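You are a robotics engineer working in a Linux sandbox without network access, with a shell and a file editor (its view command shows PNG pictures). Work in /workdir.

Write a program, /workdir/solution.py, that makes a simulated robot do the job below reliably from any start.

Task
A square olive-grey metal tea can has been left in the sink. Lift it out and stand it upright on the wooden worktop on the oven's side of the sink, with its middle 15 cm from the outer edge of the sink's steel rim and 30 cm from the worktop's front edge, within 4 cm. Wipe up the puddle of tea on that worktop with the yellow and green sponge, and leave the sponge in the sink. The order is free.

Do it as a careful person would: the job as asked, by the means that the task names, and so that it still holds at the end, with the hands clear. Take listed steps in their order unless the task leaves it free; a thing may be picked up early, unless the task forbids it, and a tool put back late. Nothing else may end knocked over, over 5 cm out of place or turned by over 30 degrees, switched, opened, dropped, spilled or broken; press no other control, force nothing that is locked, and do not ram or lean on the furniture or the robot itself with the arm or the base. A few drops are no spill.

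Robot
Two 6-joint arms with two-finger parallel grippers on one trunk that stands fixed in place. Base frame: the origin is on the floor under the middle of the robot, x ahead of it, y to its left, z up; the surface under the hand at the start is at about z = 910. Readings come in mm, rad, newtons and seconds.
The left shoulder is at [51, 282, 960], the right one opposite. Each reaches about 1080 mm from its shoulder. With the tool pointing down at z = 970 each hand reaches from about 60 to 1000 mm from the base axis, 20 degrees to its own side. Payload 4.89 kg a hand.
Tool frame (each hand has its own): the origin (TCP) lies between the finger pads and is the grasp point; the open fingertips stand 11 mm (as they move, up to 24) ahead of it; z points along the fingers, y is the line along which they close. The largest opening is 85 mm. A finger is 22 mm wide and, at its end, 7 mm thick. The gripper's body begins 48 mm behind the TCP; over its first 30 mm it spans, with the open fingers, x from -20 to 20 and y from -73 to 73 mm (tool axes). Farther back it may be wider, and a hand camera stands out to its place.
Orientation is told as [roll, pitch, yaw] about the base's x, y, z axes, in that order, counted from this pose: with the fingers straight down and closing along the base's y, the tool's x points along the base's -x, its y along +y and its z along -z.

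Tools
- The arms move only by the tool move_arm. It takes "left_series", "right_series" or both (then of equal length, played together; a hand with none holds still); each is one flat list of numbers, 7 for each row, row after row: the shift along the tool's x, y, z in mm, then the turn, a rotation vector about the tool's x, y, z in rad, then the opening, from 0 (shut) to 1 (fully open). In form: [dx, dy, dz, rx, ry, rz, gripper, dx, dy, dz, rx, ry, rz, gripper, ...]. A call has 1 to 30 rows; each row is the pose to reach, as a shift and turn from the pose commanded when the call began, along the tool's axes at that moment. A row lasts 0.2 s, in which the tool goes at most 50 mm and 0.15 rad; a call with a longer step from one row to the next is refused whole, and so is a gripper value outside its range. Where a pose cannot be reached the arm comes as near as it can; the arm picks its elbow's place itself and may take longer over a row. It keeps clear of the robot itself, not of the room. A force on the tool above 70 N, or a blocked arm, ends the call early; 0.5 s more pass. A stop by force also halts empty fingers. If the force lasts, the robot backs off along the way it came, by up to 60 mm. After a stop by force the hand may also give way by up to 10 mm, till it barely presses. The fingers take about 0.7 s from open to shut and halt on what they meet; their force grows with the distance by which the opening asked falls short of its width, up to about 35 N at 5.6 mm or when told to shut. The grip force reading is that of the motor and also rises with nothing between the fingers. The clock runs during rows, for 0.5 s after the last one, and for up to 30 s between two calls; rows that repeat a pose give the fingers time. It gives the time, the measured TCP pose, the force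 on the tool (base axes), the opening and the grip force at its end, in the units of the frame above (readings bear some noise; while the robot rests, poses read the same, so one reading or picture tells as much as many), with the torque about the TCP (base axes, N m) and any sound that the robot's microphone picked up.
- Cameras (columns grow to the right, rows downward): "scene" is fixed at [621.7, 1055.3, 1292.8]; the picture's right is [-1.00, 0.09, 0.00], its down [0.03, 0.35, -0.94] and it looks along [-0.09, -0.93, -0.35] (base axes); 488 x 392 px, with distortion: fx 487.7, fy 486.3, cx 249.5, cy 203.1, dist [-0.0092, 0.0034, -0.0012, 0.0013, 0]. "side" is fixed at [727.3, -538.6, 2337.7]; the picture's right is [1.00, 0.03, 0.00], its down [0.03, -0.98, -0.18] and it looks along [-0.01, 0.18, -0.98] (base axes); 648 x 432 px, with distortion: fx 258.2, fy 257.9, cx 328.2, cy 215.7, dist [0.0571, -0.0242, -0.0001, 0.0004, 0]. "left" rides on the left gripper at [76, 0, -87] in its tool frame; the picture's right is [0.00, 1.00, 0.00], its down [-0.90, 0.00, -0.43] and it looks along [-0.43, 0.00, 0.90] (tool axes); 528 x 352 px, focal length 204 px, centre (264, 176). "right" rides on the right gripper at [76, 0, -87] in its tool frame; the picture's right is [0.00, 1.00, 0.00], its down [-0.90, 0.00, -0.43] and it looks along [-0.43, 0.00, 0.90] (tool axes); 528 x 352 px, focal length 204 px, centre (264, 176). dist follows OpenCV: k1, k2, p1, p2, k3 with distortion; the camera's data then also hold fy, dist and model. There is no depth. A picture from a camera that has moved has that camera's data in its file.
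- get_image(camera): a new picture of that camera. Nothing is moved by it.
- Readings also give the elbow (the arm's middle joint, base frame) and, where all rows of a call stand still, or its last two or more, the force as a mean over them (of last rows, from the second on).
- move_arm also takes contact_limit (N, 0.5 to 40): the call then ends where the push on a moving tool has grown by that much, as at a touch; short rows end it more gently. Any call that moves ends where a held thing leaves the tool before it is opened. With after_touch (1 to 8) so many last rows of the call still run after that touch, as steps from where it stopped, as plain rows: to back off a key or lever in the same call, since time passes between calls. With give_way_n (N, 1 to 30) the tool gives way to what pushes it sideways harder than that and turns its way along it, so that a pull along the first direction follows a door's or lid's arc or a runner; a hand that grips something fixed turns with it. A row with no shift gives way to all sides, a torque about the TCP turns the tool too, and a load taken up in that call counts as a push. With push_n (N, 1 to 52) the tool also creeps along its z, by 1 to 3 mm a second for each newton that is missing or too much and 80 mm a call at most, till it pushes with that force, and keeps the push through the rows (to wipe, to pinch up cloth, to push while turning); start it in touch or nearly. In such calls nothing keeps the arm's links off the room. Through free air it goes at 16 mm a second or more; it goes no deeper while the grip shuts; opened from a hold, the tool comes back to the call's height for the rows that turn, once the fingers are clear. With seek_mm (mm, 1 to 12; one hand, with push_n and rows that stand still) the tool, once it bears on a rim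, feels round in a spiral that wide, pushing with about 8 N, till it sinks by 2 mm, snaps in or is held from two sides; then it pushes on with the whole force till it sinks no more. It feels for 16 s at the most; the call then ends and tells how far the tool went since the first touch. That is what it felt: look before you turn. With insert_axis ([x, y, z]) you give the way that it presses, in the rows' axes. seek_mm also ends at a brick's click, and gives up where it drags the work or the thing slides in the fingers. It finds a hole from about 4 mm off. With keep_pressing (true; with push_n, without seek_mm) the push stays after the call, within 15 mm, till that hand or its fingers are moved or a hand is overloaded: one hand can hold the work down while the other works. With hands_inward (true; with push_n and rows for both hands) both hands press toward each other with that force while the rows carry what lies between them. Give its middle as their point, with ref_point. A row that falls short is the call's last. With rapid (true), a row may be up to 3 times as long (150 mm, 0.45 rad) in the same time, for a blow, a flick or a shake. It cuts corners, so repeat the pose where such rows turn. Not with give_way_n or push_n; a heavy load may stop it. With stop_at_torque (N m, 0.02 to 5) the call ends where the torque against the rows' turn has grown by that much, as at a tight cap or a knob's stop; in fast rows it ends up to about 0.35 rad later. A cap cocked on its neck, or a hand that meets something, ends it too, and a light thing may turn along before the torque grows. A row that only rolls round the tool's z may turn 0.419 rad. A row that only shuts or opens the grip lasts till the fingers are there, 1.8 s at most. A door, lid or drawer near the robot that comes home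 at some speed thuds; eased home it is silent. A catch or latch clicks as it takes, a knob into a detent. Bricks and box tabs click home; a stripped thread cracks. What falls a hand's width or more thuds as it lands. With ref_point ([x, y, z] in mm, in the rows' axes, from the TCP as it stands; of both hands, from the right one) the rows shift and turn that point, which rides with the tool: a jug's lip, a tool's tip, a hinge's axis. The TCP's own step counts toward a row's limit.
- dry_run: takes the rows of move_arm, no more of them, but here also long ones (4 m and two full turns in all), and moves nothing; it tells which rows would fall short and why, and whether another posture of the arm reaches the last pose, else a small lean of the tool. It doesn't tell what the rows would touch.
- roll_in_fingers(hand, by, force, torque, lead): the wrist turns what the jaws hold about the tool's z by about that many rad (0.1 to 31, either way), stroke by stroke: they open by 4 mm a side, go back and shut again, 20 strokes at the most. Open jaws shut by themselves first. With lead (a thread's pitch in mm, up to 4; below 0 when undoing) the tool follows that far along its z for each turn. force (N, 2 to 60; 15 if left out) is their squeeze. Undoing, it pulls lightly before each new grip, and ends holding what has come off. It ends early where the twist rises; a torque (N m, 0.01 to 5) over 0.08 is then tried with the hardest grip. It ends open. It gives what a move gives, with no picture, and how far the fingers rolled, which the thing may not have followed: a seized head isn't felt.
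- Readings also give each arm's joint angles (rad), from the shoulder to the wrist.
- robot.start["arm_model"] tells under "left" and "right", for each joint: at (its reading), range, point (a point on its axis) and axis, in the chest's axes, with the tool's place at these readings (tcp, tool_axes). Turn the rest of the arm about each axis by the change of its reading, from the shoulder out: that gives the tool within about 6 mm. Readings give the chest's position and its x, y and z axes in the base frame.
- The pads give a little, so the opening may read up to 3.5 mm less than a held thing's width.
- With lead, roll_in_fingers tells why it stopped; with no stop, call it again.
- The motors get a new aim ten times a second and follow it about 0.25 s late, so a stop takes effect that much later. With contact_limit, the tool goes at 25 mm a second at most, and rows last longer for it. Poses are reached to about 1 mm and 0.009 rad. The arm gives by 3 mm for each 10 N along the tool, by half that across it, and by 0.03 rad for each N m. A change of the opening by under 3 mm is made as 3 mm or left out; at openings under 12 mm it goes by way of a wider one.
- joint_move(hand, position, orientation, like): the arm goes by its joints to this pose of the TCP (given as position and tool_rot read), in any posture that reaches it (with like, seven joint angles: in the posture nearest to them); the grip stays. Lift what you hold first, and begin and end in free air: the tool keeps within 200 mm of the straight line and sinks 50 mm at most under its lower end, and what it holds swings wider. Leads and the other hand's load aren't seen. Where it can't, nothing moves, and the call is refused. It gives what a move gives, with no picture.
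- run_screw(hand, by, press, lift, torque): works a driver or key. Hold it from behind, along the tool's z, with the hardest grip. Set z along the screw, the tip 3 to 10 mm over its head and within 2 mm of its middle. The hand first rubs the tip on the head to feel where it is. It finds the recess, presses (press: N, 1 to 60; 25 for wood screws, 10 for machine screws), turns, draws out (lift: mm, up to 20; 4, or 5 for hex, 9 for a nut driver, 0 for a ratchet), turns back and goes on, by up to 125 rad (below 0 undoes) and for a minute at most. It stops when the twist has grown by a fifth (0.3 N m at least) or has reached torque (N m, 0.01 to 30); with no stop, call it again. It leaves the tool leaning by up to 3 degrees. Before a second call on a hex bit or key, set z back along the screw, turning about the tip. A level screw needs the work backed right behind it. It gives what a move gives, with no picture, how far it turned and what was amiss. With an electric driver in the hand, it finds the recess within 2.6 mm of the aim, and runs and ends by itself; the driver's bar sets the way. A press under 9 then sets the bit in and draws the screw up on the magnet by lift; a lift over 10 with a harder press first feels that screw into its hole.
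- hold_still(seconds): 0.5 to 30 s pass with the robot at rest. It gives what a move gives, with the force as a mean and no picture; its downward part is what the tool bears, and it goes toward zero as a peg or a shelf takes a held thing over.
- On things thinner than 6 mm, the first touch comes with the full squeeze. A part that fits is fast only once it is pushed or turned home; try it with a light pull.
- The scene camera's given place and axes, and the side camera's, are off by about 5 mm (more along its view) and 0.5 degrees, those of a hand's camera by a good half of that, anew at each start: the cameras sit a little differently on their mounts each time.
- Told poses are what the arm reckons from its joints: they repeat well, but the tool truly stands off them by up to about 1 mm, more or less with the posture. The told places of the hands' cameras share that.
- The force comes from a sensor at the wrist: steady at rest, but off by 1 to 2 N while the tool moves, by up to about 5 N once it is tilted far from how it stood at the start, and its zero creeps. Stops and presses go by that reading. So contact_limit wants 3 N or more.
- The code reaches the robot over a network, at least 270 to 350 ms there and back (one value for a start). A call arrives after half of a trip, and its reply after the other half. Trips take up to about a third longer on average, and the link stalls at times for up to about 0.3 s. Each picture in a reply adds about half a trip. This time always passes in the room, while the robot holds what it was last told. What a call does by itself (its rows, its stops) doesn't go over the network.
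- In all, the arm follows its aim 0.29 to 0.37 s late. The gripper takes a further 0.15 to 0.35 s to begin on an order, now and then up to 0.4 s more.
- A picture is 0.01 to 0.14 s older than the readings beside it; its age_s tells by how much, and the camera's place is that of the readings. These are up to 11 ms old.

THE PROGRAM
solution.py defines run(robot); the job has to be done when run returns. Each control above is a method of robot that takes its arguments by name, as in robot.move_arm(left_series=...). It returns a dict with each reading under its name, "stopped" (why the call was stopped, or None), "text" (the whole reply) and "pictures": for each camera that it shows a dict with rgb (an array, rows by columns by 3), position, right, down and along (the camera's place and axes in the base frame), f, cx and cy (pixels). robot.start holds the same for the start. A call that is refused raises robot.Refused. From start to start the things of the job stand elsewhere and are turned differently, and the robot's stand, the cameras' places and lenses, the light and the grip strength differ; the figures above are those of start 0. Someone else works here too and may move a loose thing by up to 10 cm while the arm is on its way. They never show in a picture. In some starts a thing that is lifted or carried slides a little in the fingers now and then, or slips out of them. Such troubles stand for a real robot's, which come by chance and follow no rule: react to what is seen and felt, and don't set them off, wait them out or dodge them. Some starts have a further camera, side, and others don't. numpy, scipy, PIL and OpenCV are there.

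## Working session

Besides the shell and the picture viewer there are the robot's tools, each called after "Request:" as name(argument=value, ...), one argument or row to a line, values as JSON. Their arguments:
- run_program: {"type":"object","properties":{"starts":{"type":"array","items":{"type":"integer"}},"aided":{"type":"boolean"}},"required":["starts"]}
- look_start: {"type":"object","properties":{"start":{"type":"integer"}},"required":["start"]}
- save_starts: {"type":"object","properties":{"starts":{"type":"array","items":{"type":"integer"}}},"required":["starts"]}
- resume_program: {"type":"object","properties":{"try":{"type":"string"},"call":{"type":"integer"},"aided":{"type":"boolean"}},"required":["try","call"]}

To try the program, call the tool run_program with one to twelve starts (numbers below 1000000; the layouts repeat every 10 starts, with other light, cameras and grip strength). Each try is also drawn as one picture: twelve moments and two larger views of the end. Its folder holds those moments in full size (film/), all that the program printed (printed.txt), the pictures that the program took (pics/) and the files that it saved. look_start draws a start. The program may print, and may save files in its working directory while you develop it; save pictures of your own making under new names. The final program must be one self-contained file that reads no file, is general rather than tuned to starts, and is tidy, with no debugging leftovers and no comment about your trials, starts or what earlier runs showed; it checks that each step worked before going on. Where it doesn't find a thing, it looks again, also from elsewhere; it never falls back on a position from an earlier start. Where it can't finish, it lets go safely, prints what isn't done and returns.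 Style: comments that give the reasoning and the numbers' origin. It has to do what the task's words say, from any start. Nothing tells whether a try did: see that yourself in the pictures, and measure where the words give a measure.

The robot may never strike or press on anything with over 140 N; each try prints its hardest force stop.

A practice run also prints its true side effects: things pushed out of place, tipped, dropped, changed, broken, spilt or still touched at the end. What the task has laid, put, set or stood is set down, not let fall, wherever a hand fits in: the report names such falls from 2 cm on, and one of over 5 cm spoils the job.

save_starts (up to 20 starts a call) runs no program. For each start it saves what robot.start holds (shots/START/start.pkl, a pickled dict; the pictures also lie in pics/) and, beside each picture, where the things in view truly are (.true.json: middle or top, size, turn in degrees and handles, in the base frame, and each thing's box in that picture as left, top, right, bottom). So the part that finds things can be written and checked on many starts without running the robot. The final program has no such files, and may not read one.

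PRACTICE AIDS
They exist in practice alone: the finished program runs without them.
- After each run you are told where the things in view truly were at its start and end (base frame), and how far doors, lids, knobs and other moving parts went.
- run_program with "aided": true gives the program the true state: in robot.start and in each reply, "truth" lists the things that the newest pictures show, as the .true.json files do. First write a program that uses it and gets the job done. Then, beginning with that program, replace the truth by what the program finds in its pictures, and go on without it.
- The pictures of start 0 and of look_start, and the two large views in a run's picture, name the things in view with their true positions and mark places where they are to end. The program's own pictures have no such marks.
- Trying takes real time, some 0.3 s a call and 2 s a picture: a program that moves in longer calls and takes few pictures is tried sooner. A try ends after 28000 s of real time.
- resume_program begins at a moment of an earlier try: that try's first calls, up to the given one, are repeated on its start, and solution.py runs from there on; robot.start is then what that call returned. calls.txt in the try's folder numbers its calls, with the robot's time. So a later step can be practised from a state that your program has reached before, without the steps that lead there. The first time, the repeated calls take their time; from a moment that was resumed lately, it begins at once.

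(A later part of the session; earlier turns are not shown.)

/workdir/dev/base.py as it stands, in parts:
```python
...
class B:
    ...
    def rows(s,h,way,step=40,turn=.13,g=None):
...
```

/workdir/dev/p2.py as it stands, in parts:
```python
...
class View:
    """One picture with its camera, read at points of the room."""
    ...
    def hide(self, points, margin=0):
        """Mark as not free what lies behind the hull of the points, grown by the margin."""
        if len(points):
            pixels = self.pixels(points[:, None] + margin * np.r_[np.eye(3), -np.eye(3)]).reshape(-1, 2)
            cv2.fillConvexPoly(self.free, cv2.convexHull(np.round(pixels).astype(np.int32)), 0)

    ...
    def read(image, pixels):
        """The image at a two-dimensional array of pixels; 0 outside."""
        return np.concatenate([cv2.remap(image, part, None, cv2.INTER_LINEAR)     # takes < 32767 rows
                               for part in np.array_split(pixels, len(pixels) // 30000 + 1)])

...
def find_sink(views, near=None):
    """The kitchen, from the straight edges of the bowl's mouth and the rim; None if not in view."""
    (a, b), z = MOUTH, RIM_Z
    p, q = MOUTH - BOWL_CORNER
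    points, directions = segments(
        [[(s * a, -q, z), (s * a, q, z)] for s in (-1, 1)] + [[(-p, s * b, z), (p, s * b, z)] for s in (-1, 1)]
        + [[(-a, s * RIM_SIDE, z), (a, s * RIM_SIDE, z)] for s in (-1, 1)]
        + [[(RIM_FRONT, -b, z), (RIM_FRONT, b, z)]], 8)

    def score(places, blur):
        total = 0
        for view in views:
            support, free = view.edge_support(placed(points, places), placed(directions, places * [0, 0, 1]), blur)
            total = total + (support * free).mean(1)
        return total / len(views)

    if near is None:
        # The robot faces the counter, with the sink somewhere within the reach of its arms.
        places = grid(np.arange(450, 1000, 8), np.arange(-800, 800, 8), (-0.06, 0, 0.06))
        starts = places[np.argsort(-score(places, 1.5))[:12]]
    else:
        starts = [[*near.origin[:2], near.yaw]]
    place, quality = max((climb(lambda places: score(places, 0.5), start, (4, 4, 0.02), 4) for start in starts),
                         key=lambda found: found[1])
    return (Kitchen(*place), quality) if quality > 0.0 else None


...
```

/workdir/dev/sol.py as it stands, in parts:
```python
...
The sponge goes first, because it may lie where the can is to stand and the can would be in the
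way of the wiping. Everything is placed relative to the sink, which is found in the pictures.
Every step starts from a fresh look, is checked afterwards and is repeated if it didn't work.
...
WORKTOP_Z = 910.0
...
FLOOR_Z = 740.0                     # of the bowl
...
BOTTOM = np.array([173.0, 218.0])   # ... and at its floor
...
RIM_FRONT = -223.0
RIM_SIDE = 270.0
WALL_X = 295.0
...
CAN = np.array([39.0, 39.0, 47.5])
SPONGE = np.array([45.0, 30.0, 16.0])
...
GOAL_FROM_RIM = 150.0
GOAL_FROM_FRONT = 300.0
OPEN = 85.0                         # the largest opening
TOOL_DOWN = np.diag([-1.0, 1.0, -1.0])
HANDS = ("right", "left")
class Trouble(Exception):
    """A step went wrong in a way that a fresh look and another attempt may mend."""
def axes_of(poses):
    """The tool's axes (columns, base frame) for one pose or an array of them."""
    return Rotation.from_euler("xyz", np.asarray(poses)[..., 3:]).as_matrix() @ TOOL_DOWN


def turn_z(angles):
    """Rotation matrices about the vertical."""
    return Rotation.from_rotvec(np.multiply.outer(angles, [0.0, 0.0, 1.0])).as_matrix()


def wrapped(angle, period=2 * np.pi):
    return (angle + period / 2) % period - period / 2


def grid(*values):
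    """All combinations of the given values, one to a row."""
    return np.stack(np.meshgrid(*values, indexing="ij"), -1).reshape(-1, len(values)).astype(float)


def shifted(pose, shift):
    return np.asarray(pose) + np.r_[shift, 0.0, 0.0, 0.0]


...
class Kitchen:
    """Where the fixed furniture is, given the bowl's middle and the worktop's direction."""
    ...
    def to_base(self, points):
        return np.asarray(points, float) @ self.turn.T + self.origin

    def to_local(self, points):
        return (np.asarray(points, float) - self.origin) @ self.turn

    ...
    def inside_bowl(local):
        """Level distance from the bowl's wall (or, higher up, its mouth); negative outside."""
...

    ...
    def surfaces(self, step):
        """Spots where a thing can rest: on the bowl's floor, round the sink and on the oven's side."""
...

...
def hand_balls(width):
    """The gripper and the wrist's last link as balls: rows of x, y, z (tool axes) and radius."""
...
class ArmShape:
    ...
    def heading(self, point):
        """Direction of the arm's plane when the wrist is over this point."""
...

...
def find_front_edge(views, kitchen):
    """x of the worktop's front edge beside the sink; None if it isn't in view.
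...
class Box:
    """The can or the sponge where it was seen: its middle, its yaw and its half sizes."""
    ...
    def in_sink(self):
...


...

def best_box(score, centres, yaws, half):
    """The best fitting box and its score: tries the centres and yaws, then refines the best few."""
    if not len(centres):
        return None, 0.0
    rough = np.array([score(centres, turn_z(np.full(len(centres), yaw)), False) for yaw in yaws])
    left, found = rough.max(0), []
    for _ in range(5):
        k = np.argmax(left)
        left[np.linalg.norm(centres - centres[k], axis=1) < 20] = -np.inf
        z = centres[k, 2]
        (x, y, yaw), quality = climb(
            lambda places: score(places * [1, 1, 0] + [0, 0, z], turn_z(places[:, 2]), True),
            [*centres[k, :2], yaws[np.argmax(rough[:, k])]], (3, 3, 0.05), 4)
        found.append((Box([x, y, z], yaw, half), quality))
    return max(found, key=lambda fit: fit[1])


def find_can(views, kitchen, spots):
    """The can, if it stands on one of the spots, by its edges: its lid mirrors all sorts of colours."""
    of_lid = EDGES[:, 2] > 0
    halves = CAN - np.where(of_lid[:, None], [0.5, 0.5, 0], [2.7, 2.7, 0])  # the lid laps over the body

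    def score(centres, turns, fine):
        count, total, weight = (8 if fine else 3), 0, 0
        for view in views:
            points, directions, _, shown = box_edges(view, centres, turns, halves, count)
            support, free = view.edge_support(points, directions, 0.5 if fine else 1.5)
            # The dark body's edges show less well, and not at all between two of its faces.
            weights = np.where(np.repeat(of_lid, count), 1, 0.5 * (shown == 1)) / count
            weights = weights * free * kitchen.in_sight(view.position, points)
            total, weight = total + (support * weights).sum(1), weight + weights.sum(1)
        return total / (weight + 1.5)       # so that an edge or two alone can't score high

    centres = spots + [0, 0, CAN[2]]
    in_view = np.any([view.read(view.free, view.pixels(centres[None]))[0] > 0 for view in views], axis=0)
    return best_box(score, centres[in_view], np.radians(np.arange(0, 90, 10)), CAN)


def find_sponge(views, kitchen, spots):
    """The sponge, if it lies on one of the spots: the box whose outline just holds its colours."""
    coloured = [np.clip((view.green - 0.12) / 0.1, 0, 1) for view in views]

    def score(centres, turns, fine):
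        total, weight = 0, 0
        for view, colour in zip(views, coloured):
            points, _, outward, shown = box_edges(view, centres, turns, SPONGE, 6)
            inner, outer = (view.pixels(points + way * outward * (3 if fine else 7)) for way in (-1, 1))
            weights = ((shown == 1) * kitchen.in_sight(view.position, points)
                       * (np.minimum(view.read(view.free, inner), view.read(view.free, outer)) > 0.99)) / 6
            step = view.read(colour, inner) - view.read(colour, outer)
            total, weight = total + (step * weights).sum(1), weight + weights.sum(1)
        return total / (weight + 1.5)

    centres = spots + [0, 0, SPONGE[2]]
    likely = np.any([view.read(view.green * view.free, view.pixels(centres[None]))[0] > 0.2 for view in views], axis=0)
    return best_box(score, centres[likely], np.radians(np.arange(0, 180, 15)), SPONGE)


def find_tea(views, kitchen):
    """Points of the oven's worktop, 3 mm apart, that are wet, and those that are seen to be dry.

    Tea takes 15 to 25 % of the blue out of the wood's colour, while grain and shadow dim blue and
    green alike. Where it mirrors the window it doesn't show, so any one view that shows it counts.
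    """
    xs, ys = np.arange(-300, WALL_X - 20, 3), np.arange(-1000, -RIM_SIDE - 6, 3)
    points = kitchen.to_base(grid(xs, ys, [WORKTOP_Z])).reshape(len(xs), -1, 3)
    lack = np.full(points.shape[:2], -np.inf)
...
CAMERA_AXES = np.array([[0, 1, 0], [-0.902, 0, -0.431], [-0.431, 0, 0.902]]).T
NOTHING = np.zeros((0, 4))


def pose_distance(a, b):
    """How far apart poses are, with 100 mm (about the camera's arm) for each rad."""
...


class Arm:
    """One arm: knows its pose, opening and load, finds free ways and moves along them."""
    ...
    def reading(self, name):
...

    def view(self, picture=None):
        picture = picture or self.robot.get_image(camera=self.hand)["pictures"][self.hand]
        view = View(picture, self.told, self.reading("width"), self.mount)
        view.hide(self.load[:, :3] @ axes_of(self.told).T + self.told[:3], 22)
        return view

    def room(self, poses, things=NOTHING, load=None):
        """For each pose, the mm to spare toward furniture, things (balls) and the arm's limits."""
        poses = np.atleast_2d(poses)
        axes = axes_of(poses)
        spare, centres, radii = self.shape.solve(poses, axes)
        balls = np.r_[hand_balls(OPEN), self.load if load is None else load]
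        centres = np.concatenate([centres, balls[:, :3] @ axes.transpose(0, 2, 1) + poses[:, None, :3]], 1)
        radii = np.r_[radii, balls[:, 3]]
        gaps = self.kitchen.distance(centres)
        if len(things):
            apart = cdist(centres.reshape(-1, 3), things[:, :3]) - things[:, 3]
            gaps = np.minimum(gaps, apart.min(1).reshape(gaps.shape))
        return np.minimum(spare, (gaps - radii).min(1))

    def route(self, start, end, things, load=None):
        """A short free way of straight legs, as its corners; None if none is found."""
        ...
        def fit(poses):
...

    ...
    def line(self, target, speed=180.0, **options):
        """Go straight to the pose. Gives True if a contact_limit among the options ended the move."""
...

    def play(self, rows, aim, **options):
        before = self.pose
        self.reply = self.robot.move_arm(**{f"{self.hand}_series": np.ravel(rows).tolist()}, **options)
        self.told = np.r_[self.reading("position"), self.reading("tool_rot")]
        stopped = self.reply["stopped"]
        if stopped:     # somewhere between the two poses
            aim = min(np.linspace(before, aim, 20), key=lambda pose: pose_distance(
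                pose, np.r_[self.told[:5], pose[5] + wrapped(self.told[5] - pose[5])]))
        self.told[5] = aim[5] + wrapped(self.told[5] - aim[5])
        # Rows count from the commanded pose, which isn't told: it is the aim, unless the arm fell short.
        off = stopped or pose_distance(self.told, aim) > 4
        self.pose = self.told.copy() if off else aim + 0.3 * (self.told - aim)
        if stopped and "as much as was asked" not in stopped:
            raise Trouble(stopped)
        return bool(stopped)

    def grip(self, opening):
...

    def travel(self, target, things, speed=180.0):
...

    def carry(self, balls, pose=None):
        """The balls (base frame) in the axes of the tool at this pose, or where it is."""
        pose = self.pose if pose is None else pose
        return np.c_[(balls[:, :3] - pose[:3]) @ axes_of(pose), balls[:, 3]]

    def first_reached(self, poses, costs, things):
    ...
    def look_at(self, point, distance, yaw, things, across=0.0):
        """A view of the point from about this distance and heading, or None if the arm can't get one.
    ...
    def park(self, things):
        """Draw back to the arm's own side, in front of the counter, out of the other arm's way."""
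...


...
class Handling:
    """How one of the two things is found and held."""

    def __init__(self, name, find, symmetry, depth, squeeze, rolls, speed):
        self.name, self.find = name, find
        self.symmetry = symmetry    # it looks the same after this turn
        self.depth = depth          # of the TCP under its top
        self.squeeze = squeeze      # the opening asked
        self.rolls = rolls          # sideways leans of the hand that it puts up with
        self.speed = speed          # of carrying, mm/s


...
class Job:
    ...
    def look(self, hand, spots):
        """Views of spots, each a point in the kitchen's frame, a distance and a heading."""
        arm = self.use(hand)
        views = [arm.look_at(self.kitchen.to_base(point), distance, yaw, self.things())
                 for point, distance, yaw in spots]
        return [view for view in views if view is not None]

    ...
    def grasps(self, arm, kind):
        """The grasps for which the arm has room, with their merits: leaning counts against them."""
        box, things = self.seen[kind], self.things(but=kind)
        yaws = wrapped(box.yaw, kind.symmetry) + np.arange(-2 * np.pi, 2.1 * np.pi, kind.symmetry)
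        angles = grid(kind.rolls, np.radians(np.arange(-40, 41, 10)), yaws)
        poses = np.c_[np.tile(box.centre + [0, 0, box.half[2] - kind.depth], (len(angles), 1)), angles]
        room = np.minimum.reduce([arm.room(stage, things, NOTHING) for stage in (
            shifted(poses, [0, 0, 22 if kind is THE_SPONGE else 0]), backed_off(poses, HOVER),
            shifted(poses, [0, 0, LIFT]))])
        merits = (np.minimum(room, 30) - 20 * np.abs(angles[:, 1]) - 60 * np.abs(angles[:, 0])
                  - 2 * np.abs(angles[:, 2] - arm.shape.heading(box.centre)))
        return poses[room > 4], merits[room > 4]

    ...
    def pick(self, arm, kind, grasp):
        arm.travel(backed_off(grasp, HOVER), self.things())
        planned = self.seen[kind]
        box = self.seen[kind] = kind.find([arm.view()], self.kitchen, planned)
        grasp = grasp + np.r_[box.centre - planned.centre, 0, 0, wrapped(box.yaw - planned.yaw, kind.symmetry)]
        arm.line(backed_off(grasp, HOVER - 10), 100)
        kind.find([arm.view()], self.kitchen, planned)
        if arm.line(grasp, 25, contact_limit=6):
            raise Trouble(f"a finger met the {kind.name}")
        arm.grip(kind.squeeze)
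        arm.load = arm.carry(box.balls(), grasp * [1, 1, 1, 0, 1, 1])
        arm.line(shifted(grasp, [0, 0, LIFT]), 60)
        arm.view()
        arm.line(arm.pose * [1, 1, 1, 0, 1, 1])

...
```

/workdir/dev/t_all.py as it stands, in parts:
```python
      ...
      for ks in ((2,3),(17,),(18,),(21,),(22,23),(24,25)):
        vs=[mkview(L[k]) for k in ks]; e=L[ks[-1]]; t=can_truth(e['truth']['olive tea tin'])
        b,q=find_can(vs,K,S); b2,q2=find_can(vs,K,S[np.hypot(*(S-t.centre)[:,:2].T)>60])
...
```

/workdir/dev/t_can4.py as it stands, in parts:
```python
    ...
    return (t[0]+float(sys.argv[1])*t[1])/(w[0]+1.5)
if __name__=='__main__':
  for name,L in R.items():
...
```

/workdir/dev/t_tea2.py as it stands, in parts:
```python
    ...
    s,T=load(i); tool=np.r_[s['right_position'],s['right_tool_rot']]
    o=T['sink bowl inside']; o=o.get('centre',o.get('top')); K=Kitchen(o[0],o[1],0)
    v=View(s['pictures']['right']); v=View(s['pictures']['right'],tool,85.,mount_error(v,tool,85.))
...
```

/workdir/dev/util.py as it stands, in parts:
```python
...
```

```bash
cd /workdir/dev; python - <<'EOF'
s=open('p3.py').read()
s=s[:s.index("def find_tea(")]+'''class Tea:
    """Which points of the oven's worktop are wet. Once seen wet, a point counts so until it is seen dry."""

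    STEP = 3.0

    def __init__(self, kitchen):
        xs, ys = np.arange(-300, WALL_X - 20, self.STEP), np.arange(-1000, -RIM_SIDE - 6, self.STEP)
        self.grid = kitchen.to_base(grid(xs, ys, [WORKTOP_Z])).reshape(len(xs), -1, 3)
        self.wet = np.zeros(self.grid.shape[:2], bool)
        self.reach = None       # the puddle as it was found and as far as wiping may smear it

    def points(self):
        return self.grid[self.wet]

    def lack_of_blue(self, view):
        """How much less blue than the wood round it each point is; -inf where that can't be seen.

        Tea takes 15 to 30 % of the blue, while grain and shadow dim blue and green alike.
        """
        pixels = view.pixels(self.grid)
        free = ndimage.binary_erosion(view.read(view.free, pixels) > 0.99, iterations=2, border_value=1)
        if not free.any():
            return np.full(free.shape, -np.inf)
        colour = view.read(view.log, pixels)
        blue = ndimage.gaussian_filter(colour[..., 2] - colour[..., 1], 1.0)
        blue -= np.median(blue[free])
        # Gloss and light tint the wood too, but over wide areas: so compare within 180 mm as well.
        # What isn't wood is filled with a chequer of extremes, which leaves a median as it is.
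        chequer = 255 * (np.indices(free.shape).sum(0) % 2)
        levels = np.where(free & (blue < 0.08), np.clip(128 + 200 * blue, 0, 255), chequer)
        around = (cv2.medianBlur(levels.astype(np.uint8), 61) - 128.0) / 200
        lack = np.minimum(around, 0) - blue
        # The sponge's yellow lacks far more blue than tea does, and tints the wood beside it.
        sponge = (lack > 0.4) | (view.read(view.green, pixels) > 0.27)
        return np.where(free & ~ndimage.binary_dilation(sponge, iterations=8), lack, -np.inf)

    def update(self, views):
        # Tea doesn't show where it mirrors the window, so it is enough that one view shows it.
        lack = np.max([self.lack_of_blue(view) for view in views], axis=0)
        # A patch reaches as far as some blue is lacking; its size is the area where much is.
        patches, count = ndimage.label(lack > 0.07)
        sizes = np.bincount(patches[lack > 0.12], minlength=count + 1) * self.STEP ** 2
        if self.reach is None:
            if sizes.max() < 600:       # square mm: less is no puddle
                return
            self.reach = ndimage.distance_transform_edt(patches != np.argmax(sizes)) * self.STEP < 80
        self.wet = ((sizes > 60)[patches] & self.reach) | (self.wet & np.isinf(lack))
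'''
s=s.replace('''def best_box(score, centres, yaws, half):
    """The best fitting box and its score: tries the centres and yaws, then refines the best few."""
    if not len(centres):
        return None, 0.0
''','''def best_box(score, centres, yaws, half, enough):
    """The box that fits best, if its score is enough: tries the centres and yaws, then refines a few."""
    if not len(centres):
        return None
''')
s=s.replace("    return max(found, key=lambda fit: fit[1])\n","    box, quality = max(found, key=lambda fit: fit[1])\n    best_box.q = quality #DEV\n    return box if quality > enough else None\n")
s=s.replace("    return best_box(score, centres[in_view], np.radians(np.arange(0, 90, 10)), CAN)","    # The can scores about 0.5; the drain and the bowl's corners come to 0.3.\n    return best_box(score, centres[in_view], np.radians(np.arange(0, 90, 10)), CAN, 0.33)")
s=s.replace("np.radians(np.arange(0, 180, 15)), SPONGE)","np.radians(np.arange(0, 180, 15)), SPONGE, 0.35)")
open('p3.py','w').write(s)

s=open('p2.py').read()
s=s.replace("    return (Kitchen(*place), quality) if quality > 0.0 else None","    find_sink.q = quality #DEV\n    return Kitchen(*place) if quality > 0.17 else None")
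open('p2.py','w').write(s)

s=open('p4.py').read()
s=s.replace("self.told[:3], 22)","self.told[:3], 35)")
s=s.replace('''        balls = np.r_[hand_balls(OPEN), self.load if load is None else load]
''','''        load = self.load if load is None else load
        if len(load):       # it is carried over the counter only, never over the floor
            spare = np.minimum(spare, self.kitchen.to_local(poses[:, :3])[:, 0] - RIM_FRONT + 85)
        balls = np.r_[hand_balls(OPEN), load]
''')
s=s.replace('''    def play(self, rows, aim, **options):
        before = self.pose
''','''    def play(self, rows, aim, **options):
        before, width = self.pose, self.reading("width")
''')
s=s.replace('''        if stopped and "as much as was asked" not in stopped:
            raise Trouble(stopped)
        return bool(stopped)
''','''        if len(self.load):
            if self.reading("width") < width - 1.5:     # the fingers are closing: see where they end
                self.reply = self.robot.hold_still(seconds=1.0)
            if not self.holds():
                raise Trouble(f"the {self.hand} hand has lost what it held")
        if stopped and "as much as was asked" not in stopped:
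            raise Trouble(stopped)
        return bool(stopped)

    def holds(self):
        # The pinched sponge pushes back with about 6 N, where empty fingers read under 3; without
        # the can, they shut.
        return self.reading("grasp_force") > 3.5 and self.reading("width") > 35
''')
s=s.replace('''    def carry(self, balls, pose=None):
        """The balls (base frame) in the axes of the tool at this pose, or where it is."""
        pose = self.pose if pose is None else pose
        return np.c_[(balls[:, :3] - pose[:3]) @ axes_of(pose), balls[:, 3]]
''','''    def touch_down(self, z):
        """Lower the load till it rests, which should be with the TCP at this height or, if it slid, above."""
        for _ in range(4):
            before = self.pose[2]
            if not self.line(np.r_[self.pose[:2], z - 12, self.pose[3:]], 20, contact_limit=3.5):
                break
            # The force reading wanders on the move: a touch well above z counts when it comes again.
            if self.pose[2] < z + 6 or self.pose[2] > before - 5:
                return
        raise Trouble(f"the {self.hand} hand felt nothing under its load")

    def let_go(self):
        """Open and draw back: along the fingers if there is room for it, else straight up."""
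        self.load = NOTHING
        self.grip(OPEN)
        ways = np.array([backed_off(self.pose, HOVER), shifted(self.pose, [0, 0, HOVER]), self.pose])
        self.line(ways[np.argmax(np.minimum(self.room(ways), 5))], 80)
''')
s=s.replace('''NOTHING = np.zeros((0, 4))

''','''NOTHING = np.zeros((0, 4))                  # as a list of balls
HOVER = 65.0    # the last look before a grasp is from this far back along the fingers
LIFT = 40.0     # a thing is lifted and lowered straight for this far: more than the sponge's height


def backed_off(poses, by):
    """The poses drawn back along the fingers."""
    poses = np.array(poses, float)
    poses[..., :3] -= by * axes_of(poses)[..., 2]
    return poses

''')
open('p4.py','w').write(s)
EOF
cat > p5.py <<'EOF'


# --------------------------------------------------------------------------------------- the job

class Handling:
    """How one of the two things is found and held."""

    def __init__(self, name, find, symmetry, depth, squeeze, rolls, speed):
        self.name, self.find = name, find
        self.symmetry = symmetry    # it looks the same after this turn
        self.depth = depth          # of the TCP under its top
        self.squeeze = squeeze      # the opening asked
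        self.rolls = rolls          # sideways leans of the hand that it puts up with
        self.speed = speed          # of carrying, mm/s


# The pads lie along the can's top 35 mm and are told to shut, for the full force. The sponge is
# pinched from 60 to 44 mm across its middle; the fingertips then stay 8 mm above its underside.
THE_CAN = Handling("can", find_can, np.pi / 2, 22.0, 0.0, (0.0,), 120.0)
THE_SPONGE = Handling("sponge", find_sponge, np.pi, 3.0, 44.0, (0.0, -0.2, 0.2), 150.0)
YAWS = np.radians(np.arange(-270, 271, 15))     # of the hand, to choose from


def held_balls(box, grasp):
    """The thing's balls in tool axes. Taken with a sideways lean, it squares up between the pads."""
    balls, level = box.balls(), grasp * [1, 1, 1, 0, 1, 1]
    return np.c_[(balls[:, :3] - grasp[:3]) @ axes_of(level), balls[:, 3]]


class Job:
    def __init__(self, robot):
        self.robot = robot
        self.arms = {hand: Arm(robot, hand) for hand in HANDS}
        self.active = self.held = None                  # the arm at work and what it holds
        self.kitchen = self.goal = self.tea = None
        self.seen = {THE_CAN: None, THE_SPONGE: None}   # where each was last seen or is expected
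        self.sure = set()       # those that have been seen since they were last touched
        self.fallen = set()     # those that slipped: wherever they landed, they are set down anew
        self.wipes = 0

    # ---- looking

    def things(self, but=None):
        """Balls of the can and the sponge, unless in the hand."""
        return np.concatenate([NOTHING] + [box.balls() for kind, box in self.seen.items()
                                           if box is not None and kind not in (but, self.held)])

    def use(self, arm):
        """Make this the arm at work, with the other one out of its way."""
        if arm is not self.active:
            for other in self.arms.values():
                if other is not arm:
                    other.park(self.things())
            self.active = arm
        return arm

    def look(self, spots):
        """Views of spots, each a point in the kitchen's frame, a distance and a heading."""
        middle = self.kitchen.to_base(np.mean([point for point, _, _ in spots], axis=0))
        for arm in sorted(self.arms.values(), key=lambda arm: np.linalg.norm((arm.shape.base - middle)[:2])):
            self.use(arm)
            views = [arm.look_at(self.kitchen.to_base(point), distance, yaw, self.things())
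                     for point, distance, yaw in spots]
            if any(views):
                return [view for view in views if view]
        raise Trouble("neither hand can get a view")

    def look_into_sink(self, again=False):
        # From two sides, so that the fingers or the rim hide no corner in both views.
        return self.look([((0, 60, 790), 370, 0.8), ((0, -60, 790), 370, -0.8)] if again else
                         [((0, -100, 790), 360, 0.0), ((0, 100, 790), 360, 0.0)])

    def look_over_worktop(self, again=False):
        # Turned to the right, the camera doesn't see the window mirrored in the worktop.
        return self.look([((70, -720, WORKTOP_Z), 420, 0.0), ((-190, -580, WORKTOP_Z), 420, -0.4),
                          ((70, -430, WORKTOP_Z), 420, -1.0)] if again else
                         [((-125, -430, WORKTOP_Z), 380, 0.0), ((-80, -740, WORKTOP_Z), 400, -0.7)])

    def sight(self, kind, views, within=np.inf):
        """Note where the views show the thing, within this distance of where it was. False if they don't."""
        spots = self.kitchen.surfaces(8)
        if self.seen[kind] is not None:
            spots = spots[np.linalg.norm((spots - self.seen[kind].centre)[:, :2], axis=1) < within]
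        box = kind.find(views, self.kitchen, spots)
        if box is None:
            self.sure.discard(kind)
            return False
        self.seen[kind] = box
        self.sure.add(kind)
        return True

    def locate(self, kind):
        """Look for the thing where it should be, then everywhere, then everywhere from other sides."""
        if self.seen[kind] is not None:
            point = self.kitchen.to_local(self.seen[kind].centre)
            if self.sight(kind, self.look([(point, 370, 0.5), (point, 370, -0.5)]), 200):
                return
        for again in (False, True):
            if self.sight(kind, self.look_into_sink(again) + self.look_over_worktop(again)):
                return
        raise Trouble(f"the {kind.name} is nowhere to be seen")

    def look_for_tea(self, views):
        for view, (kind, box) in itertools.product(views, self.seen.items()):
            if box is not None and kind is not self.held and not box.in_sink():
                view.hide(box.balls()[:, :3], 30)
        self.tea.update(views)

    def settle_kitchen(self, views, near=None):
        self.kitchen = find_sink(views, near)
        if self.kitchen is None:
            raise Trouble("the sink isn't to be seen")
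        for arm in self.arms.values():
            arm.kitchen = self.kitchen

    def survey(self):
        """Find the sink, the worktop's edge, the two things and the tea."""
        pictures = self.robot.start["pictures"]
        if self.active is not None:     # a second attempt: from higher up and with every camera
            for arm in self.arms.values():
                arm.line(shifted(arm.pose, [0, 0, np.clip(1300 - arm.pose[2], 0, 60)]))
            pictures = {name: self.robot.get_image(camera=name)["pictures"][name] for name in pictures}
        views = [arm.view(pictures[hand]) for hand, arm in self.arms.items()]
        self.settle_kitchen(views + [View(picture) for name, picture in pictures.items() if name == "scene"])
        # The hands' own cameras are nearer and their places better known, so they have the last word.
        sink = self.look_into_sink()
        self.settle_kitchen(views + sink, self.kitchen)
        self.sight(THE_CAN, sink)
        self.tea, top = Tea(self.kitchen), []
        for again in (False, True):
            top += self.look_over_worktop(again)
            front = find_front_edge(views + top, self.kitchen)
            self.sight(THE_SPONGE, top)
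            self.look_for_tea(top)
            if front is not None and THE_SPONGE in self.sure and self.tea.wet.any():
                break
        if front is None:
            raise Trouble("the worktop's front edge isn't to be seen")
        self.goal = self.kitchen.to_base([front + GOAL_FROM_FRONT, -RIM_SIDE - GOAL_FROM_RIM, WORKTOP_Z])

    # ---- planning

    def resting_merits(self, arm, kind, points, yaws, grasp, load):
        """Poses in which a load that was taken with this grasp rests on the points, and their merits.

        The merit is the room to spare, up to 30 mm, less a little for turning and for standing
        close to the other thing; -inf where it is too tight.
        """
        things = self.things(but=kind)
        poses = np.c_[points + [0, 0, 2 * self.seen[kind].half[2] - kind.depth],
                      np.tile([0, grasp[4]], (len(points), 1)), yaws]
        # Down there the fingertips are meant to be near the surface: only the rest needs room.
        room = np.minimum.reduce([arm.room(shifted(poses, [0, 0, 22]), things, NOTHING),
                                  arm.room(shifted(poses, [0, 0, LIFT]), things, load),
                                  arm.room(backed_off(poses, HOVER), things, NOTHING)])
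        merits = np.minimum(room, 30) - 2 * np.abs(yaws - grasp[5])
        if len(things):
            merits -= 0.05 * np.maximum(200 - cdist(poses[:, :2], things[:, :2]).min(1), 0)
        return poses, np.where(room > 8, merits, -np.inf)

    def set_down_pose(self, arm, kind, spots, grasp, load):
        """The merit and the pose of the best way to set the load down on one of the spots."""
        poses, merits = self.resting_merits(arm, kind, np.repeat(spots, len(YAWS), 0),
                                            np.tile(YAWS, len(spots)), grasp, load)
        return merits.max(), poses[np.argmax(merits)]

    def wiping_path(self, arm, grasp, load):
        """The merit and the corners of the best path to and fro over the tea."""
        turns = turn_z(YAWS)
        tea = self.tea.points() @ turns
        # The sponge goes broadside: its ends stand 35 mm beyond the tea, and each stroke begins
        # and ends with all of it past the tea.
        low, high = tea.min(1) + [10, -40, 0], tea.max(1) + [-10, 40, 0]
        corners = np.where(grid((0, 1), (0, 1), (0,))[:, None], high, low)
        poses, merits = self.resting_merits(arm, THE_SPONGE, np.einsum("nij,cnj->cni", turns, corners).reshape(-1, 3),
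                                            np.tile(YAWS, 4), grasp, load)
        merits = merits.reshape(4, -1).min(0)
        best = np.argmax(merits)
        first, last = poses.reshape(2, 2, -1, 6)[:, :, best]
        # Strokes are half the sponge's length apart at most, so each spot is passed twice.
        strokes = np.linspace(first, last, int(abs(high[best, 0] - low[best, 0]) / SPONGE[0]) + 2)
        return merits[best], np.concatenate([stroke[::(-1) ** k] for k, stroke in enumerate(strokes)])

    def grasps(self, arm, kind):
        """The grasps for which the arm has room, with their merits: leaning counts against them."""
        box, things = self.seen[kind], self.things(but=kind)
        yaws = wrapped(box.yaw, kind.symmetry) + np.arange(-2 * np.pi, 2.1 * np.pi, kind.symmetry)
        angles = grid(kind.rolls, np.radians(np.arange(-40, 41, 10)), yaws)
        poses = np.c_[np.tile(box.centre + [0, 0, box.half[2] - kind.depth], (len(angles), 1)), angles]
        room = np.minimum.reduce([arm.room(stage, things, NOTHING) for stage in (
            shifted(poses, [0, 0, 22 if kind is THE_SPONGE else 0]), backed_off(poses, HOVER),
            shifted(poses, [0, 0, LIFT]))])
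        merits = (np.minimum(room, 30) - 20 * np.abs(angles[:, 1]) - 60 * np.abs(angles[:, 0])
                  - 2 * np.abs(angles[:, 2] - arm.shape.heading(box.centre)))
        return poses[room > 4], merits[room > 4]

    def final_spots(self, kind):
        if kind is THE_CAN:
            return self.goal[None]
        return self.kitchen.to_base(grid(np.arange(-120, 121, 30), np.arange(-160, 161, 40), [FLOOR_Z]))

    def passing_spots(self):
        """Spots of the worktop, well within the reach of both arms, where one hands over to the other."""
        spots = self.kitchen.to_base(grid(np.arange(-220, 101, 40), np.arange(-500, -339, 40), [WORKTOP_Z]))
        farthest = cdist(spots[:, :2], [arm.shape.base[:2] for arm in self.arms.values()]).max(1)
        return spots[np.argsort(farthest)[:12]]

    def plan(self, kind):
        """The arm and grasp that get the thing farthest, whether it wipes, and where it sets it down."""
        wet = kind is THE_SPONGE and self.wiping_needed()
        ways = [(wet, self.final_spots(kind)), (wet, self.passing_spots())] + [(False, self.passing_spots())] * wet
        for wipes, spots in ways:
            options = []
            for arm in self.arms.values():
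                onward = {}
                for grasp, merit in zip(*self.grasps(arm, kind)):
                    if grasp[4] not in onward:      # with any yaw it sits the same in the hand
                        load = held_balls(self.seen[kind], grasp)
                        onward[grasp[4]] = (self.set_down_pose(arm, kind, spots, grasp, load)[0]
                                            + (self.wiping_path(arm, grasp, load)[0] if wipes else 0))
                    # Staying with the arm at work saves a change of arms.
                    options.append((merit + onward[grasp[4]] + 5 * (arm is self.active), arm, grasp))
            for merit, arm, grasp in sorted(options, key=lambda option: -option[0])[:8]:
                if merit > -np.inf and arm.route(arm.pose, backed_off(grasp, HOVER), self.things()) is not None:
                    return arm, grasp, wipes, spots
        self.sure.discard(kind)
        raise Trouble(f"neither hand can get at the {kind.name}")

    # ---- handling

    def approach(self, kind):
        """Bring a hand over the thing and look again, until it is where it was expected. Gives the plan."""
        for _ in range(4):
            arm, grasp, wipes, spots = self.plan(kind)
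            self.use(arm).travel(backed_off(grasp, HOVER), self.things())
            expected = self.seen[kind]
            if not self.sight(kind, [arm.view()], 150):
                raise Trouble(f"the {kind.name} isn't where it was")
            box = self.seen[kind]
            change = np.r_[box.centre - expected.centre, 0, 0, wrapped(box.yaw - expected.yaw, kind.symmetry)]
            if pose_distance(change, 0) < 9:
                return arm, grasp + change, wipes, spots
            print(f"The {kind.name} is {np.linalg.norm(change[:3]):.0f} mm from where it was expected.")
        raise Trouble(f"the {kind.name} seems to be elsewhere at each look")

    def pick(self, arm, kind, grasp):
        self.sure.discard(kind)
        # The fingers pass the can by 3.5 mm on each side. If one lands on it, try just beside.
        for aside in (0, 3, -3):
            aim = shifted(grasp, aside * axes_of(grasp)[:, 1])
            arm.line(backed_off(aim, HOVER - 15), 60)
            if not arm.line(aim, 25, contact_limit=6):
                break
        else:
            raise Trouble(f"a finger met the {kind.name}")
        arm.grip(kind.squeeze)
        if not arm.holds():
            self.seen[kind] = None
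            raise Trouble(f"the {kind.name} isn't between the fingers")
        self.held, arm.load = kind, held_balls(self.seen[kind], grasp)
        arm.line(shifted(aim, [0, 0, LIFT]), 60)

    def put(self, arm, spots):
        kind = self.held
        merit, pose = self.set_down_pose(arm, kind, spots, arm.pose, arm.load)
        if merit == -np.inf:
            raise Trouble(f"no room to set the {kind.name} down")
        arm.travel(shifted(pose, [0, 0, LIFT]), self.things(), kind.speed)
        arm.touch_down(pose[2])
        self.fallen.discard(kind)
        self.release(arm)
        self.sight(kind, [arm.view()], 100)

    def release(self, arm):
        """Open the hand; what it held is expected on the surface below."""
        kind, self.held = self.held, None
        half = self.seen[kind].half
        floor = FLOOR_Z if self.kitchen.inside_bowl(self.kitchen.to_local(arm.pose[:3])) > 0 else WORKTOP_Z
        self.seen[kind] = Box([*arm.pose[:2], floor + half[2]], arm.pose[5], half)
        arm.let_go()

    def wiping_needed(self):
        return self.tea.wet.any() and self.wipes < 6      # what outlasts six wipes is a stain

    def wipe(self, arm):
        """Wipe and look, until the worktop is dry."""
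        for _ in range(3):
            if not self.wiping_needed():
                return
            merit, path = self.wiping_path(arm, arm.pose, arm.load)
            if merit == -np.inf:
                raise Trouble("the sponge doesn't reach the tea")
            arm.travel(shifted(path[0], [0, 0, LIFT]), self.things(), THE_SPONGE.speed)
            arm.touch_down(path[0, 2])
            path[:, 2] = arm.pose[2] - 2        # the sponge gives 1 mm a newton: about 5 N in all
            for corner in path:
                arm.line(corner, 70)
            arm.line(shifted(arm.pose, [0, 0, LIFT]), 80)
            self.wipes += 1
            # Past the sponge on the side away from the window, whose glare would hide the tea.
            view = arm.look_at(self.tea.points().mean(0), 250, -0.5, self.things(), across=-0.75)
            self.look_for_tea([view or arm.view()])

    def in_place(self, kind):
        if kind not in self.sure or kind in self.fallen:
            return False
        box = self.seen[kind]
        # Half of the task's 40 mm is left for the errors of seeing.
        return box.in_sink() if kind is THE_SPONGE else np.linalg.norm((box.centre - self.goal)[:2]) < 20

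    def bring(self, kind):
        """Take the thing to its place, the sponge by way of the tea; from hand to hand if need be."""
        for _ in range(4):
            if kind not in self.sure:
                self.locate(kind)
            if self.in_place(kind) and not (kind is THE_SPONGE and self.wiping_needed()):
                return
            arm, grasp, wipes, spots = self.approach(kind)
            self.pick(arm, kind, grasp)
            if wipes:
                self.wipe(arm)
            self.put(arm, spots)
        raise Trouble(f"the {kind.name} isn't in its place yet")

    def inspect(self):
        """A last look at everything, with empty hands."""
        views = self.look_into_sink()
        views += self.look_over_worktop()
        for kind in self.seen:
            if not self.sight(kind, views, 150):
                self.locate(kind)
        self.look_for_tea(views)

    # ---- keeping on

    def recover(self):
        """Leave the hand at work empty and in free air, setting down what it still holds."""
        arm = self.active
        if self.held is not None and arm.holds():
            self.put(arm, np.r_[self.passing_spots(), self.final_spots(THE_SPONGE)])
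        elif self.held is not None:
            self.fallen.add(self.held)
            self.release(arm)
        elif arm is not None and self.kitchen is not None:
            arm.let_go()

    def insist(self, step, *arguments):
        """Do a step, and after trouble again, five times at the most."""
        troubled = False
        for _ in range(5):
            try:
                if troubled or self.held is not None:
                    self.recover()
                return step(*arguments)
            except (Trouble, self.robot.Refused) as trouble:
                print(f"Trouble: {trouble}")
                troubled = True

    def withdraw(self):
        if self.active is not None and self.kitchen is not None:
            self.active.park(self.things())

    def undone(self):
        if self.goal is None:
            return ["anything, since the sink and the worktop weren't found"]
        return [text for text, done in (
            ("wiping up the tea", self.tea.reach is not None and not self.tea.wet.any()),
            ("leaving the sponge in the sink", self.in_place(THE_SPONGE)),
            ("standing the can in its place", self.in_place(THE_CAN))) if not done]

    def work(self):
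        self.insist(self.survey)
        for _ in range(3):
            if self.goal is None or not self.undone():
                break
            self.insist(self.bring, THE_SPONGE)
            self.insist(self.bring, THE_CAN)
            self.insist(self.inspect)
        self.insist(self.withdraw)
        print("Not done: " + "; ".join(self.undone()) + "." if self.undone() else "The job is done.")


def run(robot):
    Job(robot).work()
EOF
cat > wrap.py <<'EOF'


# ---- development wrapper (logging only)
import pickle as _pk, time as _time, traceback as _tb, builtins as _b
_LOG=[]; _T={}; _L=[]
def print(*a):
    _L.append(' '.join(map(str,a))); _b.print(*[str(x)[:160] for x in a])
class _Spy:
    def __init__(s,r):
        s.r=r; s.start=r.start; s.Refused=r.Refused; s.note(r.start); s.n=0; s.t=0
    def note(s,rep):
        for t in rep.get('truth',[]): _T[t['name']]=t
    def __getattr__(s,name):
        f=getattr(s.r,name)
        def call(**kw):
            rep=f(**kw); s.note(rep); s.n+=1
            if name in('move_arm','hold_still'):
                h=s.h='left' if 'left_series' in kw else 'right' if 'right_series' in kw else s.h
                s.t=rep['clock']
                _L.append(f"  #{s.n} t{rep['clock']} {h} {len(kw.get(h+'_series',[]))//7}r {rep[h+'_position']} {rep[h+'_tool_rot']} F {rep[h+'_ft_force']} w {rep[h+'_width']} {rep[h+'_grasp_force']} {(rep['stopped'] or '')[:110]} {[l for l in rep['text'].splitlines() if 'sound' in l or 'heard' in l] or ''}")
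            else: _L.append(f"  #{s.n} {name} {kw}")
            return rep
        return call
_view=Arm.view
def _v(self,picture=None):
    picture=picture or self.robot.get_image(camera=self.hand)["pictures"][self.hand]
    _LOG.append(dict(n=self.robot.n,pic=picture,hand=self.hand,told=self.told.copy(),width=self.reading('width'),mount=self.mount,load=self.load,truth=dict(_T),kitchen=None if self.kitchen is None else (*self.kitchen.origin[:2],self.kitchen.yaw)))
    return _view(self,picture)
Arm.view=_v
_sight=Job.sight
def _s(self,kind,views,*a):
    best_box.q=0; r=_sight(self,kind,views,*a); b=self.seen[kind]
    _L.append(f"SIGHT {kind.name} q{best_box.q:.2f} {(b.centre.round(1).tolist(),round(float(np.degrees(b.yaw)))) if r else None} view {len(_LOG)-1}"); return r
Job.sight=_s
_upd=Tea.update
def _u(self,views):
    _upd(self,views); _L.append(f"TEA {self.wet.sum()} {self.points().mean(0).round() if self.wet.any() else ''} view {len(_LOG)-1}")
Tea.update=_u
def run(robot):
    spy=_Spy(robot); job=Job(spy)
    try: job.work()
    except Exception: _b.print(_tb.format_exc())
    finally:
        _b.print('calls',spy.n,'t',spy.t,'cpu',round(_time.process_time()),'wipes',job.wipes,'goal',None if job.goal is None else job.goal.round(),'sinkq',round(find_sink.q,2))
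        _pk.dump(_LOG,open('views.pkl','wb')); open('log.txt','w').write('\n'.join(_L))
EOF
cat > build.sh <<'EOF'
#!/bin/sh
cd /workdir/dev; cat $(ls p[0-9].py) > sol.py
if [ "$1" = dev ]; then cat sol.py wrap.py > ../solution.py; elif [ "$1" = final ]; then grep -v '#DEV' sol.py > ../solution.py; fi
EOF
./build.sh dev; python -c "import sol"; python -m pyflakes sol.py 2>/dev/null
```

```text
(no output)
```

```bash
cd /workdir/dev; cat > fake.py <<'EOF'
"""A kinematic stand-in for the robot, to try the logic and planning offline."""
from util import *
import sol,time,sys,copy,io,contextlib
from sol import *
class Refused(Exception): pass
class Fake:
    Refused=Refused
    def __init__(s,start,K,can,sponge,rng,move=False,slip=0):
        s.start=start; s.K=K; s.box={'can':can,'sponge':sponge}; s.rng=rng; s.move=move; s.slip=slip
        s.pose={h:np.r_[start[h+'_position'],start[h+'_tool_rot']] for h in HANDS}; s.w={h:85.3 for h in HANDS}
        s.held=None; s.t=0; s.n=0; s.worst=99; s.wiped=False; s.log=[]
    def reply(s,stopped=None):
        r={'stopped':stopped}
        for h in HANDS:
            r[h+'_position']=s.pose[h][:3].copy(); r[h+'_tool_rot']=s.pose[h][3:].copy(); r[h+'_width']=s.w[h]
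            r[h+'_grasp_force']=7 if s.held and s.held[0]==h else 1
        return r
    def hold_still(s,seconds): return s.reply()
    def floor(s,p): return 740 if s.K.inside_bowl(s.K.to_local(p))>0 else 910
    def move_arm(s,contact_limit=None,**kw):
        (k,rows),=kw.items(); h=k.split('_')[0]; rows=np.reshape(rows,(-1,7)); s.n+=1; s.t+=0.2*len(rows)+1
        st=np.diff(np.r_[np.zeros((1,6)),rows[:,:6]],axis=0)
        assert len(rows)<=30 and np.linalg.norm(st[:,:3],axis=1).max()<=50 and np.linalg.norm(st[:,3:],axis=1).max()<=.15
        p0=s.pose[h].copy(); A=axes_of(p0)
        for r in rows:
            R=A@Rotation.from_rotvec(r[3:6]).as_matrix()
            p=s.pose[h]=np.r_[p0[:3]+A@r[:3],Rotation.from_matrix(R@TOOL_DOWN).as_euler('xyz')]
            if s.move and not s.held and np.linalg.norm(p[:3]-s.box['can'].centre)<150:
                s.move=False; b=s.box['can']
                for _ in range(100):
                    a=s.rng.uniform(0,7); c=b.centre+s.rng.uniform(50,100)*np.array([np.cos(a),np.sin(a),0])
                    if fits(s.K,c,b.yaw) and np.linalg.norm((c-s.box['sponge'].centre)[:2])>110: b.centre=c; break
            if s.held and s.held[0]==h:
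                _,n,off,Rb=s.held; b=s.box[n]; b.centre=p[:3]+R@off; M=R@Rb; b.yaw=np.arctan2(M[1,0],M[0,0])
                low=b.centre[2]-b.half[2]-s.floor(b.centre)
                if n=='sponge' and low<1 and np.linalg.norm(s.K.to_local(b.centre)[:2]-s.teaxy)<70: s.wiped=True
                if contact_limit and low<=0: return s.reply('as much as was asked')
                if s.slip and low>20 and s.rng.random()<.02 and abs(s.K.inside_bowl(s.K.to_local(b.centre)))>70:
                    s.slip-=1; b.centre[2]-=low; s.held=None; s.w[h]=20 if n=='can' else 44; return s.reply('left the tool')
        w=rows[-1,6]*85
        if w>80:
            s.w[h]=85.3
            if s.held and s.held[0]==h:
                b=s.box[s.held[1]]; low=b.centre[2]-b.half[2]-s.floor(b.centre); assert low<5,'dropped'; b.centre[2]-=low; s.held=None
        elif not s.held and s.w[h]>80:
            s.w[h]=w
            for n,b in s.box.items():
                if np.linalg.norm(b.centre-p[:3])<35:
                    s.held=(h,n,R.T@(b.centre-p[:3]),axes_of(p*[1,1,1,0,1,1]).T@turn_z(b.yaw)); s.w[h]=77.6 if n=='can' else 45; s.log.append(f'{n}:{h[0]}{np.degrees(p[4]):.0f}')
        return s.reply()
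def fits(K,c,yaw,gap=3):
    C=grid((-39,39),(-39,39),[0])@turn_z(yaw).T+[c[0],c[1],740]; l=K.to_local(C)
    return (np.abs(l[:,:2])<BOTTOM-gap).all()
def play(start,K,can,sponge,seed,teaxy=(-170,-590),**kw):
    F=Fake(start,K,can,sponge,np.random.default_rng(seed),**kw); F.teaxy=np.array(teaxy)
    sol.mount_error=lambda *a:np.zeros(3)
    sol.Arm.view=lambda self,p=None:'v'
    sol.View=lambda *a:'v'
    sol.find_sink=lambda *a:K
    sol.find_front_edge=lambda *a:-313
    def finder(n):
        def f(v,k,spots):
            b=F.box[n]
            if np.linalg.norm((spots-b.centre)[:,:2],axis=1).min()<20: return Box(b.centre+np.r_[F.rng.normal(0,1.5,2),0],b.yaw,b.half)
        return f
    THE_CAN.find=finder('can'); THE_SPONGE.find=finder('sponge')
    def tea(self,views):
        l=K.to_local(self.tea.grid); self.tea.wet=(np.abs(l[...,:2]-teaxy)<[35,45]).all(-1)&(not F.wiped); self.tea.reach=1
    sol.Job.look_for_tea=tea
    out=io.StringIO(); t=time.time()
    with contextlib.redirect_stdout(out): sol.run(F)
    return f'{F.n} calls {F.t:.0f}s cpu {time.time()-t:.0f} {F.log} '+out.getvalue().replace('\n',' | ')
def layout(i):
    s,T=load(i); K=Kitchen(*T['sink bowl inside']['top'][:2],0)
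    t=T['olive tea tin']; can=Box(t['centre'],np.radians(t['yaw']),CAN)
    t=T['sponge']; C=np.array(t['corners']); e=max([C[1]-C[0],C[2]-C[1]],key=lambda v:np.hypot(*v[:2]))
    return s,K,can,Box(t['centre'],np.arctan2(e[1],e[0]),SPONGE)
if __name__=='__main__':
    a,b=int(sys.argv[2]),int(sys.argv[3])
    for i in range(a,b):
        s,K,can,sp=layout(i%10)
        if sys.argv[1]=='plain': print(i,play(s,K,can,sp,i),flush=True)
        if sys.argv[1]=='trouble': print(i,play(s,K,can,sp,i,move=True,slip=2),flush=True)
        if sys.argv[1]=='random':
            rng=np.random.default_rng(i); K=Kitchen(rng.uniform(630,750),rng.choice([-300,250,300,350,400,450]),0)
            while True:
                c=K.to_base([rng.uniform(-130,130),rng.uniform(-175,175),787.5]); yaw=rng.uniform(0,7)
                if fits(K,c,yaw): break
            while True:
                p=K.to_base([rng.uniform(-250,130),rng.uniform(-860,-340),926])
                if np.hypot(p[0]-51,p[1]+282)<1020: break
            print(i,K.origin[:2].round(),K.to_local(c)[:2].round(),round(np.degrees(yaw)%90),K.to_local(p)[:2].round(),play(s,K,Box(c,yaw,CAN),Box(p,rng.uniform(0,7),SPONGE),i)[:330],flush=True)
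EOF
export OMP_NUM_THREADS=1; python fake.py plain 0 10 > o.txt 2>&1 & python fake.py trouble 0 10; wait; cat o.txt
```

```text
0 62 calls 170s cpu 18 ['sponge:l0', 'sponge:l0', 'can:l-20'] Trouble: the left hand has lost what it held | The can is 98 mm from where it was expected. | The job is done. | 
1 61 calls 165s cpu 6 ['sponge:r0', 'can:l-20', 'can:r0'] The can is 92 mm from where it was expected. | Trouble: the left hand has lost what it held | The job is done. | 
2 69 calls 179s cpu 8 ['sponge:r0', 'can:l0', 'can:l0', 'can:l0'] The can is 54 mm from where it was expected. | Trouble: the left hand has lost what it held | Trouble: the left hand has lost what it held | The job is done. | 
3 76 calls 201s cpu 12 ['sponge:r0', 'sponge:l0', 'can:l0', 'can:l0'] Trouble: the right hand has lost what it held | The can is 80 mm from where it was expected. | Trouble: the left hand has lost what it held | The job is done. | 
4 48 calls 131s cpu 7 ['sponge:r10', 'can:l0'] The can is 64 mm from where it was expected. | The job is done. | 
5 83 calls 227s cpu 23 ['sponge:l-20', 'sponge:l0', 'sponge:l0', 'can:l0'] Trouble: the left hand has lost what it held | Trouble: the left hand has lost what it held | The can is 81 mm from where it was expected. | The job is done. | 
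6 61 calls 157s cpu 10 ['sponge:r10', 'sponge:r10', 'can:l-20'] Trouble: the right hand has lost what it held | The can is 63 mm from where it was expected. | The job is done. | 
7 78 calls 202s cpu 16 ['sponge:r0', 'sponge:r0', 'sponge:r0', 'can:l-10'] Trouble: the right hand has lost what it held | Trouble: the right hand has lost what it held | The can is 63 mm from where it was expected. | The job is done. | 
8 75 calls 192s cpu 10 ['sponge:r-20', 'sponge:r0', 'can:r20', 'can:r0'] Trouble: the right hand has lost what it held | The can is 79 mm from where it was expected. | Trouble: the right hand has lost what it held | The job is done. | 
9 80 calls 213s cpu 23 ['sponge:r0', 'sponge:r0', 'sponge:r0', 'can:l-20'] Trouble: the right hand has lost what it held | Trouble: the right hand has lost what it held | The can is 85 mm from where it was expected. | The job is done. | 
0 49 calls 133s cpu 9 ['sponge:l0', 'can:l0'] The job is done. | 
1 47 calls 127s cpu 5 ['sponge:r0', 'can:l0'] The job is done. | 
2 47 calls 131s cpu 8 ['sponge:r0', 'can:l0'] The job is done. | 
Traceback (most recent call last):
  File "/workdir/dev/fake.py", line 82, in <module>
    if sys.argv[1]=='plain': print(i,play(s,K,can,sp,i),flush=True)
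                                     ~~~~^^^^^^^^^^^^^^
  File "/workdir/dev/fake.py", line 71, in play
    with contextlib.redirect_stdout(out): sol.run(F)
                                          ~~~~~~~^^^
  File "/workdir/dev/sol.py", line 1114, in run
    Job(robot).work()
    ~~~~~~~~~~~~~~~^^
  File "/workdir/dev/sol.py", line 1106, in work
    self.insist(self.bring, THE_SPONGE)
    ~~~~~~~~~~~^^^^^^^^^^^^^^^^^^^^^^^^
  File "/workdir/dev/sol.py", line 1084, in insist
    return step(*arguments)
  File "/workdir/dev/sol.py", line 1048, in bring
    arm, grasp, wipes, spots = self.approach(kind)
                               ~~~~~~~~~~~~~^^^^^^
  File "/workdir/dev/sol.py", line 964, in approach
    arm, grasp, wipes, spots = self.plan(kind)
                               ~~~~~~~~~^^^^^^
  File "/workdir/dev/sol.py", line 941, in plan
    ways = [(wet, self.final_spots(kind)), (wet, self.passing_spots())] + [(False, self.passing_spots())] * wet
                                                                          ~~~~~~~~~~~~~~~~~~~~~~~~~~~~~~~~^~~~~
TypeError: can't multiply sequence by non-int of type 'numpy.bool'
```

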